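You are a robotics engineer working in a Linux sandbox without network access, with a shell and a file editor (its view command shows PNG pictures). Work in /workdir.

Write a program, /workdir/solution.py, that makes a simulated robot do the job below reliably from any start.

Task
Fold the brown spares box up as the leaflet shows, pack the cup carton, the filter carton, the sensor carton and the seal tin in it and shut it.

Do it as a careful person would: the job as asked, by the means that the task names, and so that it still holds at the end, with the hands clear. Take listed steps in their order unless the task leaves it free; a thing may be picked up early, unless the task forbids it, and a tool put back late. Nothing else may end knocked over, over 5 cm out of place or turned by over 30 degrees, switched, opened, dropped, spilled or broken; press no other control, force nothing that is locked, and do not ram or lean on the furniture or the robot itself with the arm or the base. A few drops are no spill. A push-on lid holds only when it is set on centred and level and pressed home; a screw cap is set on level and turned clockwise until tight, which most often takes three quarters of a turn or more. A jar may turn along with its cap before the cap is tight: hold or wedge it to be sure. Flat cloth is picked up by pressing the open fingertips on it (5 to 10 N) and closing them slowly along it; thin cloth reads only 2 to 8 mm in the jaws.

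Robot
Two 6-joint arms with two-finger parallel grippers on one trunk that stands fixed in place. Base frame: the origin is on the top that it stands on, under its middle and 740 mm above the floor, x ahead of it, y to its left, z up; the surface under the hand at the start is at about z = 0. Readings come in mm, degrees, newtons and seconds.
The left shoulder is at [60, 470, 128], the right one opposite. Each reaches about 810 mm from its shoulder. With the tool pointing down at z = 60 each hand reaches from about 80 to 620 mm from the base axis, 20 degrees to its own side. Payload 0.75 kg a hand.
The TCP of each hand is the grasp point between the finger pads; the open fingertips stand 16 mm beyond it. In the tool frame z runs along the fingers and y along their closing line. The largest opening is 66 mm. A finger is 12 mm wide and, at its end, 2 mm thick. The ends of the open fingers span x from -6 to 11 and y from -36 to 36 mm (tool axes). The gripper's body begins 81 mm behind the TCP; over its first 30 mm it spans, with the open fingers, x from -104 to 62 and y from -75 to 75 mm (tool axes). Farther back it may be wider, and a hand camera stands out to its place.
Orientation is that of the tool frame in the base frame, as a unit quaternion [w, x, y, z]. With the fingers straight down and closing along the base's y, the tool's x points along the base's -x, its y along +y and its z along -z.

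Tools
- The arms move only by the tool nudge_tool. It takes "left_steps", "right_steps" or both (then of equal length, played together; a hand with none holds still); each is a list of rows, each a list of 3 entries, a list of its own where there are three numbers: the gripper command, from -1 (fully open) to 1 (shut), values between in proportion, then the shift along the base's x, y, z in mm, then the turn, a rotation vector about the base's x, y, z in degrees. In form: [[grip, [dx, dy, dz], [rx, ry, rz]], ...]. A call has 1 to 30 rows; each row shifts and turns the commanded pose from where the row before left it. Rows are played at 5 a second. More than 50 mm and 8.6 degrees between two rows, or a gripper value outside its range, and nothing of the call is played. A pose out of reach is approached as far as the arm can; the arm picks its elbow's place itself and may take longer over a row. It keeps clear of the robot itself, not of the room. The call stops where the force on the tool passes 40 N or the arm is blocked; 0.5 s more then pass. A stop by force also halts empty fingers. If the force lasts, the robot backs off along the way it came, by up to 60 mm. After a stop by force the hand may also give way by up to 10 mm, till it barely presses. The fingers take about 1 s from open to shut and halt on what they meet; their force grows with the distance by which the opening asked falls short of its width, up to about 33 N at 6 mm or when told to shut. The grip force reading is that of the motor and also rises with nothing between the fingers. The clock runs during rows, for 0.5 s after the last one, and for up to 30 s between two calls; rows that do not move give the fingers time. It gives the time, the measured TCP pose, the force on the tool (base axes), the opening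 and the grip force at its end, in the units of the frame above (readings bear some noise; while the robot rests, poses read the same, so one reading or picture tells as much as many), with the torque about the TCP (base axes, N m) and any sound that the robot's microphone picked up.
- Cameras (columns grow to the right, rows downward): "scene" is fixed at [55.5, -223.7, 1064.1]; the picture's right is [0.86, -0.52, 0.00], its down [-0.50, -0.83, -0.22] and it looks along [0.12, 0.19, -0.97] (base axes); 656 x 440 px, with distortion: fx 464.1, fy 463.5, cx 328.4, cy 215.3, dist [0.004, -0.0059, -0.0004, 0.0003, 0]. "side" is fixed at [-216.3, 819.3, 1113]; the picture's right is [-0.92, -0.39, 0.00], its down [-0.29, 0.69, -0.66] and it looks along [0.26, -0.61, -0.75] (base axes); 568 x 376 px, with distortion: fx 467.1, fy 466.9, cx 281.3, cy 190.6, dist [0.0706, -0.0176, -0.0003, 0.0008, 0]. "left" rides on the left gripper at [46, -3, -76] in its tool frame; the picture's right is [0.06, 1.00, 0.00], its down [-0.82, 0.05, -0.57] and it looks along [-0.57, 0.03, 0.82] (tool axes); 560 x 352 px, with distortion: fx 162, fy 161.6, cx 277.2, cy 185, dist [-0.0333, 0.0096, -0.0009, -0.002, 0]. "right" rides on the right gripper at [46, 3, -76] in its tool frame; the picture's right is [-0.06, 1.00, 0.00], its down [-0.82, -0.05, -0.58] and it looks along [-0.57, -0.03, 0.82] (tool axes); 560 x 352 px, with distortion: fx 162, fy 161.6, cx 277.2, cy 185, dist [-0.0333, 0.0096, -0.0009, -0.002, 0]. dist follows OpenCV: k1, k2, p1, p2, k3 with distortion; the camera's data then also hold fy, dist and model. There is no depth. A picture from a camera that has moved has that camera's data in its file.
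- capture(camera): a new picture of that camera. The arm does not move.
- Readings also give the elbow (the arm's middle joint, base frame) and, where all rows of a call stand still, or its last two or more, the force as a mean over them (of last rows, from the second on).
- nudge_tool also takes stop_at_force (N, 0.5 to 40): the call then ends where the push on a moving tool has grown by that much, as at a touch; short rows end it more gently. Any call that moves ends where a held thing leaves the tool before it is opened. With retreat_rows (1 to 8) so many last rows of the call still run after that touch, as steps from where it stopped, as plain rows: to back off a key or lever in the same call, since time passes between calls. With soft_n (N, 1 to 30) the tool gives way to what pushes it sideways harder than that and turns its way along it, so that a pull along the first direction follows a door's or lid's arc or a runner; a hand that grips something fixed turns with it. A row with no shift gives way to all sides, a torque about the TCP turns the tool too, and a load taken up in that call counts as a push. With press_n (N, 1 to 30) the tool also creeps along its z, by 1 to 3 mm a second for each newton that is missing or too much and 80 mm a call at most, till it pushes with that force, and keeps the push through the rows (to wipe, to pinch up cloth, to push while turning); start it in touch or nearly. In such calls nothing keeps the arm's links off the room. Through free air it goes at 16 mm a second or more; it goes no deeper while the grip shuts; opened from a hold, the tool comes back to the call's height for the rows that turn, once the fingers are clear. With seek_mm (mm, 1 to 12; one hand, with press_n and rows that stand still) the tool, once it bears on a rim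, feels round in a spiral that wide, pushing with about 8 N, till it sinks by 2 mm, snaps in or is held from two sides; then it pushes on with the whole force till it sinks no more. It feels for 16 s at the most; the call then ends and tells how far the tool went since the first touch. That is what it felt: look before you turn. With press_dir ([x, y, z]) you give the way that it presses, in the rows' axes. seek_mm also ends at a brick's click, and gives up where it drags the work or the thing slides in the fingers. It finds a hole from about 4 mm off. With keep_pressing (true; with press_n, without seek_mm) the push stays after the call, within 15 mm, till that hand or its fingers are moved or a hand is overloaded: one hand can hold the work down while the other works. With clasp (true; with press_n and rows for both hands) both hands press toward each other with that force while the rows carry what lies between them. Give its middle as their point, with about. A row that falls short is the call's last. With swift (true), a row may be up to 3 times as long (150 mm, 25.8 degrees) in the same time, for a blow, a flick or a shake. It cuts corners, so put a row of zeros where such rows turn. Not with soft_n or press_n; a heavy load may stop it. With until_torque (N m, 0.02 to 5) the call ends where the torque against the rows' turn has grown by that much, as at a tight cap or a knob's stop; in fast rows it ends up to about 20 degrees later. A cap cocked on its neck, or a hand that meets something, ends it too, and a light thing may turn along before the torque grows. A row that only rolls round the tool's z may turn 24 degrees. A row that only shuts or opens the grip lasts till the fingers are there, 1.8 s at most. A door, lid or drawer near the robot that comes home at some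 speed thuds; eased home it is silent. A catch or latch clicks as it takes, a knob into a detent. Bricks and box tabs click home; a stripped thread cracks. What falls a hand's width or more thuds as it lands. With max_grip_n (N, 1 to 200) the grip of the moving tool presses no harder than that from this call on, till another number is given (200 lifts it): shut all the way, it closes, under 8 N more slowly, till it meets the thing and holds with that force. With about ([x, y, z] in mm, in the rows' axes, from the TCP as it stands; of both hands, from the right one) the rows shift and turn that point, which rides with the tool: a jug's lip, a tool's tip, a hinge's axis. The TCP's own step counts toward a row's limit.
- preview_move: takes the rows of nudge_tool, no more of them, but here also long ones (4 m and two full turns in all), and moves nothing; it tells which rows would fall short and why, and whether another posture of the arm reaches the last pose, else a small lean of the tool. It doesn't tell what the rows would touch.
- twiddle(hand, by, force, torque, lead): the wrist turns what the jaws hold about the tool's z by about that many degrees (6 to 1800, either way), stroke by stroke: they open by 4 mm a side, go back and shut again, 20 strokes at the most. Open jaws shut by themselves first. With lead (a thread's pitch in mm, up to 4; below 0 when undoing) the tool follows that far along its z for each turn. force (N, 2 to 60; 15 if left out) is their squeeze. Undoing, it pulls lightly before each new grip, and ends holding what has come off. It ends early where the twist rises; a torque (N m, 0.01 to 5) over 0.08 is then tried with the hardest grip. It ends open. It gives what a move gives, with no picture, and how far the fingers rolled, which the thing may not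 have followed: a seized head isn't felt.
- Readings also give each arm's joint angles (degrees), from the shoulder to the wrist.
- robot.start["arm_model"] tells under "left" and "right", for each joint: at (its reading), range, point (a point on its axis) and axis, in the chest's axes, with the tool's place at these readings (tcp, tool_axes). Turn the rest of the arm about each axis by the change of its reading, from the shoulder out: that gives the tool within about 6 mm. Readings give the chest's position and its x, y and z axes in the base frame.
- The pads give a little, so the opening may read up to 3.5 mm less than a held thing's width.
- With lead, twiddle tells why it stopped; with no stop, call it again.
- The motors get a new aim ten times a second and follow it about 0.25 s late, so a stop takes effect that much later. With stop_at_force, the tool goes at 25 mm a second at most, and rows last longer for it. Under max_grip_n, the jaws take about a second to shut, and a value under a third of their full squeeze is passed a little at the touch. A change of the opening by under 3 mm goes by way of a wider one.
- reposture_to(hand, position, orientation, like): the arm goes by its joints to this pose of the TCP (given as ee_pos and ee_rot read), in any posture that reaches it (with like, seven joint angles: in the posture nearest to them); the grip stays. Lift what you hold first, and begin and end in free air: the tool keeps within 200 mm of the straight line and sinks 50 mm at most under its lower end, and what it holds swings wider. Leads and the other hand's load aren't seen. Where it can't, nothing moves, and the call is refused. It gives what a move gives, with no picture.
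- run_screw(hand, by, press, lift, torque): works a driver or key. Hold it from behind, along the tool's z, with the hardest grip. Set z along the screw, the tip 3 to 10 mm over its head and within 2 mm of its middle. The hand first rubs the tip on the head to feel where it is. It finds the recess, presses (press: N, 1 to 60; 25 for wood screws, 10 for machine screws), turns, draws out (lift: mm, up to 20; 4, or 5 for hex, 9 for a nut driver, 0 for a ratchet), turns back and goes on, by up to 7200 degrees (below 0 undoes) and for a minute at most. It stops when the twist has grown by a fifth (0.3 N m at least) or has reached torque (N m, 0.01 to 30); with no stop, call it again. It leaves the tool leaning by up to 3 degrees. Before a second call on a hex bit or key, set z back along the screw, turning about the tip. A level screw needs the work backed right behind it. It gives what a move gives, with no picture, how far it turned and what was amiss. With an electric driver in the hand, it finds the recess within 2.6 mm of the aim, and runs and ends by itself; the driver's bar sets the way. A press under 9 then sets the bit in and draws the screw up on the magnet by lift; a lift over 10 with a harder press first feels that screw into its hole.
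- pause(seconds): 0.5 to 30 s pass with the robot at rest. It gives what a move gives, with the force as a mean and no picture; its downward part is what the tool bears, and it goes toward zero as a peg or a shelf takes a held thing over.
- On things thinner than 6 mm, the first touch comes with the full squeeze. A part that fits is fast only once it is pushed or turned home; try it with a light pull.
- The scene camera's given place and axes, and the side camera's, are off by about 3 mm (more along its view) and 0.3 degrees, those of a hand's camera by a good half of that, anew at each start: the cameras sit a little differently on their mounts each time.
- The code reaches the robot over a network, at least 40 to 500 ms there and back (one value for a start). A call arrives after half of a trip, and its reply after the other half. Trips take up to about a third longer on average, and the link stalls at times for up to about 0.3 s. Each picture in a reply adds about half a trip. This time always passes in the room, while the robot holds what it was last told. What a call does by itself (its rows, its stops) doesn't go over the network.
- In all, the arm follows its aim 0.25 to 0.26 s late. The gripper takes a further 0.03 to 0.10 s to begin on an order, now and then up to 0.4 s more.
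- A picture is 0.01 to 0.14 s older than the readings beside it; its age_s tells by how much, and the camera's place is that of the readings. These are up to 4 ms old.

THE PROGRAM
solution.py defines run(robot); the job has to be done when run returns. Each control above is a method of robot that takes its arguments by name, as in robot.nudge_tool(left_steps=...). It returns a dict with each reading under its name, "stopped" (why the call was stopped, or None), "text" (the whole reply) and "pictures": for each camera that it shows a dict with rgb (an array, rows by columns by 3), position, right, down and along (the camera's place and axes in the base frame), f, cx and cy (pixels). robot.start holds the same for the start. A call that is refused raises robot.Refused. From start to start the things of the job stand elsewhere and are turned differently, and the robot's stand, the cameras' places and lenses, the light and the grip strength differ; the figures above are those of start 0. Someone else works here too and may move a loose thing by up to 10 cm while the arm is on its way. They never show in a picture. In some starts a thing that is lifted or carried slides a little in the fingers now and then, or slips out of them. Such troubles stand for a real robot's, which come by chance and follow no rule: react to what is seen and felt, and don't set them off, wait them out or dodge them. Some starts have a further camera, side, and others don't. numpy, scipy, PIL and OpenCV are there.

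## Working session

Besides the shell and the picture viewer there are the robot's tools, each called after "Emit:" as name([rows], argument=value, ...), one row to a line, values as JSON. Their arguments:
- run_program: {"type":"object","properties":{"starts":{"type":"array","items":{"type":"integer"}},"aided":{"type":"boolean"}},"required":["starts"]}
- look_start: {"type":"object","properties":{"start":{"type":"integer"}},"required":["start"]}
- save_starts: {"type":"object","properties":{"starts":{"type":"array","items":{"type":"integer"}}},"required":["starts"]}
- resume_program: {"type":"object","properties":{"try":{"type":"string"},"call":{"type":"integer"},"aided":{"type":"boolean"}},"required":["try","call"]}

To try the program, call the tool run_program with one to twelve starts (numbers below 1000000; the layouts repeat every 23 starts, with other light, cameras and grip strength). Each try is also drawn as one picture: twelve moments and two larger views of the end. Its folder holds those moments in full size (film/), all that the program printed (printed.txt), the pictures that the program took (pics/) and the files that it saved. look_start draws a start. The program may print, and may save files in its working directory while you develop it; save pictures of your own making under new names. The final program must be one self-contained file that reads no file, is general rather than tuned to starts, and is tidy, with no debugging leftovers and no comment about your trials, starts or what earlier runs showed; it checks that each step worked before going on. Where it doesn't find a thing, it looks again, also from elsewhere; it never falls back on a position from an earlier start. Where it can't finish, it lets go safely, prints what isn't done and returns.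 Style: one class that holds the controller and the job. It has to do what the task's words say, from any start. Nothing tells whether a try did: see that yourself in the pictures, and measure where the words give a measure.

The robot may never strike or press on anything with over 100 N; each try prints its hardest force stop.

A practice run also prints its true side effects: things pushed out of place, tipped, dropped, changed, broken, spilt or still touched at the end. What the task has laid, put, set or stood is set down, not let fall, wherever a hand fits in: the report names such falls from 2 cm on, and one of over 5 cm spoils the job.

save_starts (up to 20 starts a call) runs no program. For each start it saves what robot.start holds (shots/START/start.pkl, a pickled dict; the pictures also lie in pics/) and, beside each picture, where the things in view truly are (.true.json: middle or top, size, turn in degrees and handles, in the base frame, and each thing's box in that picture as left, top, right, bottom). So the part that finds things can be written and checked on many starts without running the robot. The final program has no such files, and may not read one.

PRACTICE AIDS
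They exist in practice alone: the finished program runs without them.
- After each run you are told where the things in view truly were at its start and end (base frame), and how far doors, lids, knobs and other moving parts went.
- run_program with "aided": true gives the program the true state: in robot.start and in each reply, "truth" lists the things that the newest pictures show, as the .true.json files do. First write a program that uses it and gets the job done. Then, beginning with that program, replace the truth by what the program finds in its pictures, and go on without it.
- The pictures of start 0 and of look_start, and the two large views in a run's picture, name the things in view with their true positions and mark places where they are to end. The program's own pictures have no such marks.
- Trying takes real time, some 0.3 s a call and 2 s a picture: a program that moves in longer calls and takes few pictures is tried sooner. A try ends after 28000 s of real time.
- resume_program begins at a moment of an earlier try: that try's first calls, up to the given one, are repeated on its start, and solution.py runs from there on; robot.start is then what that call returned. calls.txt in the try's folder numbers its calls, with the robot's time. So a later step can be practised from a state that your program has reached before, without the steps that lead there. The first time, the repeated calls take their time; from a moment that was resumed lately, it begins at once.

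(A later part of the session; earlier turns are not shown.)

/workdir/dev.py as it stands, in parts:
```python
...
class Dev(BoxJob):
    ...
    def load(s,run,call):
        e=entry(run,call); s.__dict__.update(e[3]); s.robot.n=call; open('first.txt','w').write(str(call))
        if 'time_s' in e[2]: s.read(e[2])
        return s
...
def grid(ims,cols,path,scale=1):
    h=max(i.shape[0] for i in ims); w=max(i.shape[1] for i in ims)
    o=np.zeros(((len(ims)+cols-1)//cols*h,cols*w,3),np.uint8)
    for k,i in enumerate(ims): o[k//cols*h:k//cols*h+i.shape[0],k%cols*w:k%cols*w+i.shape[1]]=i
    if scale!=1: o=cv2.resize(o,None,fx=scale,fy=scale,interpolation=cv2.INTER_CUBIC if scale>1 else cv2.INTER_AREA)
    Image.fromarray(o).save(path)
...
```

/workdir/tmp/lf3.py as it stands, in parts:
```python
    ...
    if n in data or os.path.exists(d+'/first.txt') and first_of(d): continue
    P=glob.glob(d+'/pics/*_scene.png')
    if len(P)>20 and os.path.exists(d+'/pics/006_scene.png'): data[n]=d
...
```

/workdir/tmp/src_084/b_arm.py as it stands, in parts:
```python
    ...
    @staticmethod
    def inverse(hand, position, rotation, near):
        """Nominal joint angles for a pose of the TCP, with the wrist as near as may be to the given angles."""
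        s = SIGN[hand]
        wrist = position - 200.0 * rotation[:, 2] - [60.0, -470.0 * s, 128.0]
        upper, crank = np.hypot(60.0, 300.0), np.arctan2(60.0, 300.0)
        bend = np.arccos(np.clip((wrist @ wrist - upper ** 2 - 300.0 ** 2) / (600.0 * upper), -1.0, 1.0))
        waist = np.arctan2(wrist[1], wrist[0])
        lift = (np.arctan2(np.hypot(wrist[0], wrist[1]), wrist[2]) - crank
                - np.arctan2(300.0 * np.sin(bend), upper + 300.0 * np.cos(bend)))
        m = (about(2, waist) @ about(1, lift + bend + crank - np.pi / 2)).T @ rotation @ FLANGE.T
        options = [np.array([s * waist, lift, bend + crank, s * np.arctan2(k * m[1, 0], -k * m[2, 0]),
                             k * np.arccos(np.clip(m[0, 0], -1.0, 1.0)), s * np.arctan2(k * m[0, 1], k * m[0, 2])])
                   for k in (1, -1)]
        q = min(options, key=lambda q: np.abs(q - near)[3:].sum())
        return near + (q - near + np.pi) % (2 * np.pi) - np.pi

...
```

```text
truly, at the end (base frame, mm): brown spares box middle [186.0, -11.0, 2.0], turned 5.0 degrees; brown spares box inside top [186.0, -10.0, 3.0], turned 5.0 degrees; leaflet middle [471.0, 79.0, 133.0], turned -73.0 degrees; brown spares box wall top middle [192.0, -80.0, 50.0], turned to 85.5 degrees (shut 90.0, open 0.0); brown spares box right back ear middle [250.0, 63.0, 26.0], turned to 89.4 degrees (shut 90.0, open 0.0); brown spares box front wall middle [192.0, -83.0, 26.0], turned to 89.4 degrees (shut 90.0, open 0.0); brown spares box inner wall middle [192.0, -76.0, 26.0], turned to 93.6 degrees (shut 90.0, open 0.0); spares tray middle [82.0, -246.0, 6.0], turned -178.0 degrees; brown spares box lid flap middle [191.0, -71.0, 25.0], turned to 85.3 degrees (shut 90.0, open 0.0)
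truly, parts that move: brown spares box right lid wing turns from 90 (shut) to 0 (open) degrees: 0 at the start, 0 to 165.3 on the way, 95.9 at the end; brown spares box lid flap turns from 90 (shut) to 0 (open) degrees: 0 at the start, -31.2 to 123.5 on the way, 85.3 at the end; brown spares box lid turns from 90 (shut) to 0 (open) degrees: 0 at the start, -0.2 to 94.4 on the way, 94.4 at the end; brown spares box right back ear turns from 90 (shut) to 0 (open) degrees: 0 at the start, -24 to 138.8 on the way, 89.4 at the end; brown spares box back wall turns from 90 (shut) to 0 (open) degrees: -0 at the start, -1.4 to 90.5 on the way, 87.5 at the end; brown spares box right side turns from 90 (shut) to 0 (open) degrees: 0 at the start, -0.1 to 144.6 on the way, 89.7 at the end; brown spares box left back ear turns from 90 (shut) to 0 (open) degrees: 0 at the start, -27.9 to 137.2 on the way, 89.4 at the end; brown spares box left lid wing turns from 90 (shut) to 0 (open) degrees: 0 at the start, 0 to 171.1 on the way, 97.6 at the end

start 255: the program ran to its end; ended at 1090 s after 497 calls; force stops 0; side effects: none; picture: runs/084_start255/film.png
truly, at the start (base frame, mm): brown spares box middle [179.0, -135.0, 2.0], turned -145.0 degrees; cup carton middle [260.0, 365.0, 15.0], turned -74.0 degrees; brown spares box inside top [180.0, -136.0, 3.0], turned -145.0 degrees; filter carton middle [280.0, 280.0, 14.0], turned -83.0 degrees; sensor carton middle [177.0, 347.0, 14.0], turned -81.0 degrees; seal tin middle [195.0, 261.0, 14.0], turned -78.0 degrees; brown spares box left front ear middle [221.0, 15.0, 2.0], turned to -0.0 degrees (shut 90.0, open 0.0); brown spares box left side middle [278.0, -65.0, 2.0], turned to 0.0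 degrees (shut 90.0, open 0.0); brown spares box left back ear middle [333.0, -142.0, 2.0], turned to 0.0 degrees (shut 90.0, open 0.0); brown spares box front wall middle [124.0, -56.0, 2.0], turned to -0.0 degrees (shut 90.0, open 0.0); brown spares box wall top middle [108.0, -34.0, 2.0], turned to -0.0 degrees (shut 90.0, open 0.0); brown spares box inner wall middle [92.0, -12.0, 2.0], turned to -0.0 degrees (shut 90.0, open 0.0); spares tray middle [227.0, 314.0, 6.0], turned -78.0 degrees; brown spares box back wall middle [235.0, -213.0, 2.0], turned to -0.0 degrees (shut 90.0, open 0.0); brown spares box left lid wing middle [379.0, -225.0, 2.0], turned to 0.0 degrees (shut 90.0, open 0.0); brown spares box lid middle [287.0, -286.0, 2.0], turned to -0.0 degrees (shut 90.0, open 0.0)
truly, at the end (base frame, mm): spares tray middle [227.0, 314.0, 6.0], turned -78.0 degrees; brown spares box wall top middle [202.0, 78.0, 50.0], turned to 81.1 degrees (shut 90.0, open 0.0); brown spares box front wall middle [202.0, 81.0, 26.0], turned to 89.5 degrees (shut 90.0, open 0.0); brown spares box inner wall middle [202.0, 74.0, 27.0], turned to 97.9 degrees (shut 90.0, open 0.0); brown spares box back wall middle [192.0, -63.0, 26.0], turned to 87.4 degrees (shut 90.0, open 0.0)
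truly, parts that move: brown spares box left front ear turns from 90 (shut) to 0 (open) degrees: -0 at the start, -22.1 to 136 on the way, 89.6 at the end; brown spares box left side turns from 90 (shut) to 0 (open) degrees: 0 at the start, 0 to 144.1 on the way, 89.5 at the end; brown spares box left back ear turns from 90 (shut) to 0 (open) degrees: 0 at the start, -22.1 to 137.6 on the way, 89.6 at the end; brown spares box front wall turns from 90 (shut) to 0 (open) degrees: -0 at the start, -0.1 to 90.7 on the way, 89.5 at the end; brown spares box wall top turns from 90 (shut) to 0 (open) degrees: -0 at the start, -0.1 to 98.5 on the way, 81.1 at the end; brown spares box inner wall turns from 90 (shut) to 0 (open) degrees: -0 at the start, -0 to 108.6 on the way, 97.9 at the end; brown spares box back wall turns from 90 (shut) to 0 (open) degrees: -0 at the start, -2.3 to 90.6 on the way, 87.4 at the end; brown spares box left lid wing turns from 90 (shut) to 0 (open) degrees: 0 at the start, 0 to 167.6 on the way, 98.5 at the end

start 256: the program ran to its end; ended at 1048 s after 550 calls; force stops 0; side effects: none; picture: runs/084_start256/film.png
truly, at the start (base frame, mm): brown spares box middle [184.0, 133.0, 2.0], turned 27.0 degrees; cup carton middle [120.0, -290.0, 15.0], turned 148.0 degrees; brown spares box inside top [183.0, 135.0, 3.0], turned 27.0 degrees; filter carton middle [49.0, -239.0, 14.0], turned 139.0 degrees; sensor carton middle [170.0, -221.0, 14.0], turned 141.0 degrees; seal tin middle [101.0, -169.0, 14.0], turned 144.0 degrees; brown spares box inner wall middle [252.0, 0.0, 2.0], turned to 0.0 degrees (shut 90.0, open 0.0); brown spares box wall top middle [240.0, 24.0, 2.0], turned to -0.0 degrees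 (shut 90.0, open 0.0); brown spares box front wall middle [228.0, 48.0, 2.0], turned to -0.0 degrees (shut 90.0, open 0.0); brown spares box right front ear middle [336.0, 101.0, 2.0], turned to -0.0 degrees (shut 90.0, open 0.0); leaflet middle [486.0, 111.0, 133.0], turned -78.0 degrees; brown spares box left front ear middle [121.0, -8.0, 2.0], turned to -0.0 degrees (shut 90.0, open 0.0); brown spares box right side middle [292.0, 188.0, 2.0], turned to 0.0 degrees (shut 90.0, open 0.0); brown spares box left side middle [77.0, 79.0, 2.0], turned to 0.0 degrees (shut 90.0, open 0.0); brown spares box back wall middle [141.0, 219.0, 2.0], turned to -0.0 degrees (shut 90.0, open 0.0); brown spares box right back ear middle [249.0, 273.0, 2.0], turned to 0.0 degrees (shut 90.0, open 0.0)
truly, at the end (base frame, mm): brown spares box middle [192.0, -13.0, 2.0], turned 3.0 degrees; brown spares box inside top [192.0, -11.0, 3.0], turned 3.0 degrees; leaflet middle [486.0, 111.0, 133.0], turned -78.0 degrees; brown spares box wall top middle [196.0, -81.0, 50.0], turned to 80.7 degrees (shut 90.0, open 0.0); brown spares box right back ear middle [258.0, 59.0, 26.0], turned to 89.4 degrees (shut 90.0, open 0.0); spares tray middle [111.0, -230.0, 6.0], turned 144.0 degrees; brown spares box front wall middle [196.0, -85.0, 26.0], turned to 89.5 degrees (shut 90.0, open 0.0); brown spares box inner wall middle [196.0, -78.0, 27.0], turned to 98.4 degrees (shut 90.0, open 0.0); brown spares box lid flap middle [195.0, -73.0, 26.0], turned to 85.6 degrees (shut 90.0, open 0.0); brown spares box back wall middle [188.0, 60.0, 26.0], turned to 87.5 degrees (shut 90.0, open 0.0)
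truly, parts that move: brown spares box inner wall turns from 90 (shut) to 0 (open) degrees: 0 at the start, 0 to 109.1 on the way, 98.4 at the end; brown spares box wall top turns from 90 (shut) to 0 (open) degrees: -0 at the start, -0.1 to 98.7 on the way, 80.7 at the end; brown spares box front wall turns from 90 (shut) to 0 (open) degrees: -0 at the start, -0 to 90.7 on the way, 89.5 at the end; brown spares box right front ear turns from 90 (shut) to 0 (open) degrees: -0 at the start, -17.8 to 137.9 on the way, 89.7 at the end; brown spares box left front ear turns from 90 (shut) to 0 (open) degrees: -0 at the start, -37.1 to 138.5 on the way, 89.7 at the end; brown spares box right side turns from 90 (shut) to 0 (open) degrees: 0 at the start, -0.1 to 142.4 on the way, 89.7 at the end; brown spares box left side turns from 90 (shut) to 0 (open) degrees: 0 at the start, -0.1 to 148.9 on the way, 89.7 at the end; brown spares box back wall turns from 90 (shut) to 0 (open) degrees: -0 at the start, -1.2 to 90.6 on the way, 87.5 at the end

start 257: the program ran to its end; ended at 1234 s after 564 calls; force stops 0; side effects: none; picture: runs/084_start257/film.png
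truly, at the start (base frame, mm): brown spares box middle [179.0, 67.0, 2.0], turned 37.0 degrees; cup carton middle [271.0, -327.0, 15.0], turned -83.0 degrees; brown spares box inside top [178.0, 69.0, 3.0], turned 37.0 degrees; filter carton middle [277.0, -414.0, 14.0], turned -92.0 degrees; sensor carton middle [186.0, -332.0, 14.0], turned -90.0 degrees; seal tin middle [190.0, -419.0, 14.0], turned -87.0 degrees; spares tray middle [231.0, -373.0, 6.0], turned -87.0 degrees; brown spares box right lid wing middle [154.0, 285.0, 2.0], turned to 0.0 degrees (shut 90.0, open 0.0); brown spares box left front ear middle [141.0, -83.0, 2.0], turned to -0.0 degrees (shut 90.0, open 0.0); brown spares box right back ear middle [218.0, 216.0, 2.0], turned to 0.0 degrees (shut 90.0, open 0.0); brown spares box inner wall middle [269.0, -53.0, 2.0], turned to -0.0 degrees (shut 90.0, open 0.0); brown spares box wall top middle [253.0, -31.0, 2.0], turned to -0.0 degrees (shut 90.0, open 0.0); brown spares box right side middle [276.0, 140.0, 2.0], turned to 0.0 degrees (shut 90.0, open 0.0)
truly, at the end (base frame, mm): brown spares box middle [191.0, -15.0, 2.0], turned 5.0 degrees; brown spares box inside top [191.0, -14.0, 3.0], turned 5.0 degrees; spares tray middle [231.0, -373.0, 6.0], turned -87.0 degrees; leaflet middle [468.0, 33.0, 133.0], turned -91.0 degrees; brown spares box wall top middle [197.0, -84.0, 50.0], turned to 80.8 degrees (shut 90.0, open 0.0); brown spares box front wall middle [197.0, -87.0, 26.0], turned to 89.5 degrees (shut 90.0, open 0.0); brown spares box inner wall middle [197.0, -80.0, 27.0], turned to 98.3 degrees (shut 90.0, open 0.0); brown spares box right back ear middle [255.0, 58.0, 26.0], turned to 89.4 degrees (shut 90.0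, open 0.0); brown spares box lid flap middle [196.0, -75.0, 25.0], turned to 85.1 degrees (shut 90.0, open 0.0); brown spares box right side middle [288.0, -8.0, 26.0], turned to 89.7 degrees (shut 90.0, open 0.0)
truly, parts that move: brown spares box right lid wing turns from 90 (shut) to 0 (open) degrees: 0 at the start, -0.7 to 165.9 on the way, 98.5 at the end; brown spares box left front ear turns from 90 (shut) to 0 (open) degrees: -0 at the start, -19.2 to 136.1 on the way, 89.7 at the end; brown spares box right back ear turns from 90 (shut) to 0 (open) degrees: 0 at the start, -20.7 to 135.9 on the way, 89.4 at the end; brown spares box inner wall turns from 90 (shut) to 0 (open) degrees: -0 at the start, -0 to 109.3 on the way, 98.3 at the end; brown spares box wall top turns from 90 (shut) to 0 (open) degrees: -0 at the start, -0.1 to 98.5 on the way, 80.8 at the end; brown spares box right side turns from 90 (shut) to 0 (open) degrees: 0 at the start, -0.1 to 143.5 on the way, 89.7 at the end; brown spares box right front ear turns from 90 (shut) to 0 (open) degrees: -0 at the start, -20.7 to 137.5 on the way, 89.6 at the end; brown spares box back wall turns from 90 (shut) to 0 (open) degrees: -0 at the start, -1.2 to 90.5 on the way, 87.5 at the end

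start 258: the program ran to its end; ended at 1133 s after 515 calls; force stops 0; side effects: none; picture: runs/084_start258/film.png
truly, at the start (base frame, mm): brown spares box middle [174.0, -128.0, 2.0], turned 160.0 degrees; cup carton middle [253.0, 334.0, 15.0], turned -86.0 degrees; brown spares box inside top [173.0, -130.0, 3.0], turned 160.0 degrees; filter carton middle [254.0, 247.0, 14.0], turned -95.0 degrees; sensor carton middle [168.0, 334.0, 14.0], turned -93.0 degrees; seal tin middle [167.0, 247.0, 14.0], turned -90.0 degrees; brown spares box left lid wing middle [213.0, -343.0, 2.0], turned to 0.0 degrees (shut 90.0, open 0.0); spares tray middle [210.0, 291.0, 6.0], turned -90.0 degrees; brown spares box left back ear middle [255.0, -259.0, 2.0], turned to 0.0 degrees (shut 90.0, open 0.0); brown spares box left side middle [287.0, -169.0, 2.0], turned to 0.0 degrees (shut 90.0, open 0.0); brown spares box lid flap middle [81.0, -384.0, 2.0], turned to 0.0 degrees (shut 90.0, open 0.0); brown spares box lid middle [110.0, -303.0, 2.0], turned to 0.0 degrees (shut 90.0, open 0.0); brown spares box back wall middle [141.0, -218.0, 2.0], turned to -0.0 degrees (shut 90.0, open 0.0); brown spares box inner wall middle [225.0, 13.0, 2.0], turned to 0.0 degrees (shut 90.0, open 0.0); brown spares box left front ear middle [320.0, -77.0, 2.0], turned to -0.0 degrees (shut 90.0, open 0.0)
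truly, at the end (base frame, mm): spares tray middle [210.0, 291.0, 6.0], turned -90.0 degrees; brown spares box wall top middle [201.0, 62.0, 50.0], turned to 81.1 degrees (shut 90.0, open 0.0); brown spares box back wall middle [207.0, -80.0, 26.0], turned to 87.4 degrees (shut 90.0, open 0.0); brown spares box front wall middle [201.0, 65.0, 26.0], turned to 89.5 degrees (shut 90.0, open 0.0); brown spares box inner wall middle [201.0, 58.0, 27.0], turned to 98.0 degrees (shut 90.0, open 0.0); brown spares box lid flap middle [201.0, 53.0, 30.0], turned to 87.0 degrees (shut 90.0, open 0.0); brown spares box left lid wing middle [294.0, -7.0, 31.0], turned to 95.4 degrees (shut 90.0, open 0.0)
truly, parts that move: brown spares box left lid wing turns from 90 (shut) to 0 (open) degrees: 0 at the start, 0 to 166.1 on the way, 95.4 at the end; brown spares box left back ear turns from 90 (shut) to 0 (open) degrees: 0 at the start, -34.7 to 138.1 on the way, 89.5 at the end; brown spares box left side turns from 90 (shut) to 0 (open) degrees: 0 at the start, -0.2 to 148.3 on the way, 89.6 at the end; brown spares box lid flap turns from 90 (shut) to 0 (open) degrees: 0 at the start, -14.7 to 133.8 on the way, 87 at the end; brown spares box lid turns from 90 (shut) to 0 (open) degrees: 0 at the start, -0.2 to 93.4 on the way, 92.6 at the end; brown spares box back wall turns from 90 (shut) to 0 (open) degrees: -0 at the start, -1.2 to 90.5 on the way, 87.4 at the end; brown spares box inner wall turns from 90 (shut) to 0 (open) degrees: 0 at the start, 0 to 109.9 on the way, 98 at the end; brown spares box left front ear turns from 90 (shut) to 0 (open) degrees: -0 at the start, -34.7 to 136.1 on the way, 89.6 at the end

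start 259: the program ran to its end; ended at 1137 s after 553 calls; force stops 0; side effects: none; picture: runs/084_start259/film.png
truly, at the start (base frame, mm): brown spares box middle [151.0, 105.0, 2.0], turned 0.0 degrees; cup carton middle [161.0, -297.0, 15.0], turned -155.0 degrees; brown spares box inside top [151.0, 107.0, 3.0], turned 0.0 degrees; filter carton middle [80.0, -329.0, 14.0], turned -164.0 degrees; sensor carton middle [130.0, -218.0, 14.0], turned -162.0 degrees; seal tin middle [48.0, -248.0, 14.0], turned -159.0 degrees; brown spares box right lid wing middle [261.0, 294.0, 2.0], turned to 0.0 degrees (shut 90.0, open 0.0); spares tray middle [105.0, -272.0, 6.0], turned -159.0 degrees; brown spares box lid flap middle [151.0, 377.0, 2.0], turned to 0.0 degrees (shut 90.0, open 0.0); leaflet middle [473.0, 155.0, 133.0], turned -84.0 degrees; brown spares box right back ear middle [272.0, 200.0, 2.0], turned to 0.0 degrees (shut 90.0, open 0.0); brown spares box lid middle [151.0, 291.0, 2.0], turned to 0.0 degrees (shut 90.0, open 0.0); brown spares box back wall middle [151.0, 201.0, 2.0], turned to -0.0 degrees (shut 90.0, open 0.0)
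truly, at the end (base frame, mm): brown spares box middle [188.0, -7.0, 2.0], turned 3.0 degrees; brown spares box inside top [188.0, -5.0, 3.0], turned 3.0 degrees; leaflet middle [473.0, 155.0, 133.0], turned -84.0 degrees; spares tray middle [104.0, -272.0, 6.0], turned -159.0 degrees; brown spares box wall top middle [192.0, -76.0, 50.0], turned to 84.9 degrees (shut 90.0, open 0.0); brown spares box right back ear middle [254.0, 65.0, 26.0], turned to 89.4 degrees (shut 90.0, open 0.0); brown spares box front wall middle [192.0, -79.0, 26.0], turned to 89.4 degrees (shut 90.0, open 0.0); brown spares box inner wall middle [192.0, -72.0, 27.0], turned to 94.2 degrees (shut 90.0, open 0.0); brown spares box lid flap middle [192.0, -67.0, 26.0], turned to 85.7 degrees (shut 90.0, open 0.0); brown spares box back wall middle [184.0, 65.0, 26.0], turned to 87.5 degrees (shut 90.0, open 0.0)
truly, parts that move: brown spares box right lid wing turns from 90 (shut) to 0 (open) degrees: 0 at the start, -0.6 to 166.5 on the way, 97.4 at the end; brown spares box lid flap turns from 90 (shut) to 0 (open) degrees: 0 at the start, -26.4 to 120.8 on the way, 85.7 at the end; brown spares box right back ear turns from 90 (shut) to 0 (open) degrees: 0 at the start, -20.2 to 136.7 on the way, 89.4 at the end; brown spares box lid turns from 90 (shut) to 0 (open) degrees: 0 at the start, -0.2 to 94.5 on the way, 94 at the end; brown spares box back wall turns from 90 (shut) to 0 (open) degrees: -0 at the start, -1.4 to 90.6 on the way, 87.5 at the end; brown spares box right side turns from 90 (shut) to 0 (open) degrees: 0 at the start, -0.1 to 143.4 on the way, 89.7 at the end; brown spares box left back ear turns from 90 (shut) to 0 (open) degrees: 0 at the start, -17.1 to 137.3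 on the way, 89.4 at the end; brown spares box left lid wing turns from 90 (shut) to 0 (open) degrees: 0 at the start, -1.4 to 165.7 on the way, 96.6 at the end

start 260: the program ran to its end; ended at 1074 s after 529 calls; force stops 0; side effects: none; picture: runs/084_start260/film.png
truly, at the start (base frame, mm): brown spares box middle [187.0, -119.0, 2.0], turned -151.0 degrees; cup carton middle [55.0, 317.0, 15.0], turned -24.0 degrees; brown spares box inside top [187.0, -121.0, 3.0], turned -151.0 degrees; filter carton middle [133.0, 277.0, 14.0], turned -33.0 degrees; sensor carton middle [15.0, 242.0, 14.0], turned -31.0 degrees; seal tin middle [91.0, 200.0, 14.0], turned -28.0 degrees; brown spares box lid flap middle [318.0, -358.0, 2.0], turned to 0.0 degrees (shut 90.0, open 0.0); brown spares box lid middle [277.0, -282.0, 2.0], turned to -0.0 degrees (shut 90.0, open 0.0); brown spares box left lid wing middle [374.0, -232.0, 2.0], turned to 0.0 degrees (shut 90.0, open 0.0); brown spares box right lid wing middle [182.0, -338.0, 2.0], turned to 0.0 degrees (shut 90.0, open 0.0); brown spares box back wall middle [233.0, -203.0, 2.0], turned to -0.0 degrees (shut 90.0, open 0.0); brown spares box left back ear middle [338.0, -144.0, 2.0], turned to 0.0 degrees (shut 90.0, open 0.0); brown spares box right back ear middle [127.0, -261.0, 2.0], turned to 0.0 degrees (shut 90.0, open 0.0); spares tray middle [73.0, 259.0, 6.0], turned -28.0 degrees
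truly, at the end (base frame, mm): brown spares box middle [199.0, 5.0, 2.0], turned 177.0 degrees; brown spares box inside top [199.0, 4.0, 3.0], turned 177.0 degrees; brown spares box wall top middle [203.0, 74.0, 50.0], turned to 80.8 degrees (shut 90.0, open 0.0); brown spares box front wall middle [203.0, 77.0, 26.0], turned to 89.5 degrees (shut 90.0, open 0.0); brown spares box inner wall middle [203.0, 70.0, 27.0], turned to 98.2 degrees (shut 90.0, open 0.0); brown spares box back wall middle [195.0, -67.0, 26.0], turned to 87.5 degrees (shut 90.0, open 0.0); brown spares box lid flap middle [203.0, 65.0, 26.0], turned to 85.4 degrees (shut 90.0, open 0.0); spares tray middle [73.0, 259.0, 6.0], turned -28.0 degrees; brown spares box left lid wing middle [289.0, -4.0, 29.0], turned to 96.3 degrees (shut 90.0, open 0.0)
truly, parts that move: brown spares box lid flap turns from 90 (shut) to 0 (open) degrees: 0 at the start, -25.5 to 126.9 on the way, 85.4 at the end; brown spares box lid turns from 90 (shut) to 0 (open) degrees: -0 at the start, -0.2 to 95 on the way, 94.3 at the end; brown spares box left lid wing turns from 90 (shut) to 0 (open) degrees: 0 at the start, -0.1 to 165.2 on the way, 96.3 at the end; brown spares box right lid wing turns from 90 (shut) to 0 (open) degrees: 0 at the start, -0.5 to 165.9 on the way, 96.9 at the end; brown spares box back wall turns from 90 (shut) to 0 (open) degrees: -0 at the start, -1.4 to 90.6 on the way, 87.5 at the end; brown spares box left back ear turns from 90 (shut) to 0 (open) degrees: 0 at the start, -24.1 to 137.7 on the way, 89.4 at the end; brown spares box right back ear turns from 90 (shut) to 0 (open) degrees: 0 at the start, -26.9 to 137.9 on the way, 89.4 at the end; brown spares box left side turns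 from 90 (shut) to 0 (open) degrees: 0 at the start, -0.1 to 144.8 on the way, 89.7 at the end

start 261: the program ran to its end; ended at 1051 s after 546 calls; force stops 0; side effects: none; picture: runs/084_start261/film.png
truly, at the start (base frame, mm): brown spares box middle [224.0, 94.0, 2.0], turned -9.0 degrees; cup carton middle [165.0, -276.0, 15.0], turned 93.0 degrees; brown spares box inside top [224.0, 95.0, 3.0], turned -9.0 degrees; filter carton middle [165.0, -189.0, 14.0], turned 84.0 degrees; sensor carton middle [250.0, -276.0, 14.0], turned 86.0 degrees; seal tin middle [252.0, -189.0, 14.0], turned 89.0 degrees; brown spares box right front ear middle [328.0, -22.0, 2.0], turned to -0.0 degrees (shut 90.0, open 0.0); brown spares box front wall middle [209.0, -1.0, 2.0], turned to -0.0 degrees (shut 90.0, open 0.0); brown spares box right side middle [343.0, 75.0, 2.0], turned to 0.0 degrees (shut 90.0, open 0.0); brown spares box wall top middle [205.0, -28.0, 2.0], turned to -0.0 degrees (shut 90.0, open 0.0); brown spares box inner wall middle [201.0, -55.0, 2.0], turned to 0.0 degrees (shut 90.0, open 0.0); leaflet middle [488.0, 87.0, 133.0], turned -91.0 degrees; brown spares box right back ear middle [358.0, 169.0, 2.0], turned to 0.0 degrees (shut 90.0, open 0.0); brown spares box back wall middle [239.0, 188.0, 2.0], turned to -0.0 degrees (shut 90.0, open 0.0); spares tray middle [209.0, -233.0, 6.0], turned 89.0 degrees; brown spares box left front ear middle [90.0, 16.0, 2.0], turned to -0.0 degrees (shut 90.0, open 0.0)
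truly, at the end (base frame, mm): brown spares box middle [192.0, -7.0, 2.0], turned 4.0 degrees; brown spares box inside top [192.0, -5.0, 3.0], turned 4.0 degrees; leaflet middle [488.0, 87.0, 133.0], turned -91.0 degrees; spares tray middle [209.0, -233.0, 6.0], turned 89.0 degrees; brown spares box right back ear middle [257.0, 66.0, 26.0], turned to 89.4 degrees (shut 90.0, open 0.0); brown spares box wall top middle [196.0, -75.0, 50.0], turned to 80.9 degrees (shut 90.0, open 0.0); brown spares box front wall middle [196.0, -78.0, 26.0], turned to 89.5 degrees (shut 90.0, open 0.0); brown spares box inner wall middle [196.0, -71.0, 27.0], turned to 98.1 degrees (shut 90.0, open 0.0); brown spares box lid flap middle [195.0, -67.0, 27.0], turned to 85.9 degrees (shut 90.0, open 0.0); brown spares box back wall middle [187.0, 66.0, 26.0], turned to 87.5 degrees (shut 90.0, open 0.0)
truly, parts that move: brown spares box right front ear turns from 90 (shut) to 0 (open) degrees: -0 at the start, -16.1 to 135.9 on the way, 89.6 at the end; brown spares box front wall turns from 90 (shut) to 0 (open) degrees: -0 at the start, -0.1 to 90.6 on the way, 89.5 at the end; brown spares box right side turns from 90 (shut) to 0 (open) degrees: 0 at the start, -0.1 to 141.8 on the way, 89.7 at the end; brown spares box wall top turns from 90 (shut) to 0 (open) degrees: -0 at the start, -0.1 to 98.3 on the way, 80.9 at the end; brown spares box inner wall turns from 90 (shut) to 0 (open) degrees: 0 at the start, 0 to 108.6 on the way, 98.1 at the end; brown spares box right back ear turns from 90 (shut) to 0 (open) degrees: 0 at the start, -16.1 to 138.9 on the way, 89.4 at the end; brown spares box back wall turns from 90 (shut) to 0 (open) degrees: -0 at the start, -2.3 to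 90.5 on the way, 87.5 at the end; brown spares box left front ear turns from 90 (shut) to 0 (open) degrees: -0 at the start, -15.7 to 137 on the way, 89.9 at the end

start 276: the program ran to its end; ended at 1173 s after 570 calls; force stops 0; side effects: none; picture: runs/084_start276/film.png
truly, at the start (base frame, mm): brown spares box middle [159.0, 139.0, 2.0], turned 18.0 degrees; cup carton middle [87.0, -313.0, 15.0], turned 79.0 degrees; brown spares box inside top [158.0, 140.0, 3.0], turned 18.0 degrees; filter carton middle [108.0, -228.0, 14.0], turned 70.0 degrees; sensor carton middle [169.0, -335.0, 14.0], turned 72.0 degrees; seal tin middle [192.0, -251.0, 14.0], turned 75.0 degrees; brown spares box right lid wing middle [207.0, 352.0, 2.0], turned to 0.0 degrees (shut 90.0, open 0.0); brown spares box right back ear middle [245.0, 266.0, 2.0], turned to 0.0 degrees (shut 90.0, open 0.0); spares tray middle [139.0, -282.0, 6.0], turned 75.0 degrees; brown spares box right side middle [274.0, 175.0, 2.0], turned to 0.0 degrees (shut 90.0, open 0.0); brown spares box lid flap middle [77.0, 398.0, 2.0], turned to 0.0 degrees (shut 90.0, open 0.0); brown spares box lid middle [103.0, 316.0, 2.0], turned to 0.0 degrees (shut 90.0, open 0.0); brown spares box back wall middle [130.0, 230.0, 2.0], turned to -0.0 degrees (shut 90.0, open 0.0); leaflet middle [486.0, 77.0, 133.0], turned -90.0 degrees
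truly, at the end (base frame, mm): brown spares box middle [194.0, -7.0, 2.0], turned 3.0 degrees; brown spares box inside top [193.0, -5.0, 3.0], turned 3.0 degrees; leaflet middle [486.0, 77.0, 133.0], turned -90.0 degrees; spares tray middle [139.0, -283.0, 6.0], turned 75.0 degrees; brown spares box right back ear middle [259.0, 66.0, 26.0], turned to 89.4 degrees (shut 90.0, open 0.0); brown spares box wall top middle [198.0, -75.0, 50.0], turned to 80.5 degrees (shut 90.0, open 0.0); brown spares box front wall middle [198.0, -78.0, 26.0], turned to 89.5 degrees (shut 90.0, open 0.0); brown spares box inner wall middle [197.0, -71.0, 27.0], turned to 98.5 degrees (shut 90.0, open 0.0); brown spares box lid flap middle [197.0, -67.0, 27.0], turned to 85.8 degrees (shut 90.0, open 0.0); brown spares box back wall middle [189.0, 66.0, 26.0], turned to 87.5 degrees (shut 90.0, open 0.0)
truly, parts that move: brown spares box right lid wing turns from 90 (shut) to 0 (open) degrees: 0 at the start, 0 to 162.4 on the way, 94.9 at the end; brown spares box right back ear turns from 90 (shut) to 0 (open) degrees: 0 at the start, -14.7 to 138.5 on the way, 89.4 at the end; brown spares box right side turns from 90 (shut) to 0 (open) degrees: 0 at the start, -0.1 to 141.6 on the way, 89.7 at the end; brown spares box lid flap turns from 90 (shut) to 0 (open) degrees: 0 at the start, -14.2 to 124.9 on the way, 85.8 at the end; brown spares box lid turns from 90 (shut) to 0 (open) degrees: 0 at the start, -0.2 to 94.1 on the way, 93.9 at the end; brown spares box back wall turns from 90 (shut) to 0 (open) degrees: -0 at the start, -1.3 to 90.6 on the way, 87.5 at the end; brown spares box right front ear turns from 90 (shut) to 0 (open) degrees: -0 at the start, -14.7 to 137.9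 on the way, 89.6 at the end; brown spares box left back ear turns from 90 (shut) to 0 (open) degrees: 0 at the start, -21.7 to 136.7 on the way, 89.4 at the end
```

```bash
cd /workdir; ls runs/084_start250 runs/084_start250/film; ls runs/084_start250/pics | grep png | tail -22 | tr '\n' ' '; cat runs/084*/printed.txt | wc -l; grep -c "" runs/084_start250/calls.txt; tail -3 runs/084_start250/calls.txt | cut -c1-200
```

```text
runs/084_start250:
calls.txt
film
film.png
pics
printed.txt
solution.py

runs/084_start250/film:
00_0s.png
01_80s.png
02_184s.png
03_309s.png
04_438s.png
05_555s.png
06_707s.png
07_789s.png
08_873s.png
09_955s.png
10_980s.png
11_1057s.png
512_right.png 515_right.png 519_right.png 522_right.png 525_right.png 530_scene.png 532_right.png 541_scene.png 543_right.png 545_right.png 548_scene.png 550_right.png 552_scene.png 553_side.png 556_scene.png 558_left.png 563_scene.png 565_right.png 578_scene.png 579_side.png 581_left.png 583_right.png 0
559
557 1049.8 s reposture_to
558 1053.3 s nudge_tool
559 1057.1 s nudge_tool
```

```bash
cd /workdir && cat > tmp/ends.py <<'EOF'
import sys; sys.path.insert(0,'/workdir')
from dev import *
import json
ims=[]
for d in sorted(glob.glob('runs/'+sys.argv[1]+'*')):
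    P=sorted(glob.glob(d+'/pics/*_scene.png'),key=lambda p:int(os.path.basename(p).split('_')[0]))
    for p in (P[-5],P[-1]):
        c=json.load(open(p[:-4]+'.json')); im=np.array(Image.open(p).convert('RGB'))
        v=np.array([193,0,30.])-c['position']; z=v@c['along']; x,y=int(c['cx']+c['f']*(v@c['right'])/z),int(c['cy']+c['f']*(v@c['down'])/z)
        im=np.pad(im,((100,100),(100,100),(0,0)))[y+100-70:y+100+70,x+100-75:x+100+75]
        im=cv2.resize(im,None,fx=1.7,fy=1.7,interpolation=cv2.INTER_CUBIC); cv2.putText(im,d[-3:],(3,14),0,.5,(255,0,0),2); ims.append(im)
grid(ims,6,'tmp/ends.png')
EOF
python3 tmp/ends.py 084
```

```text
(no output)
```

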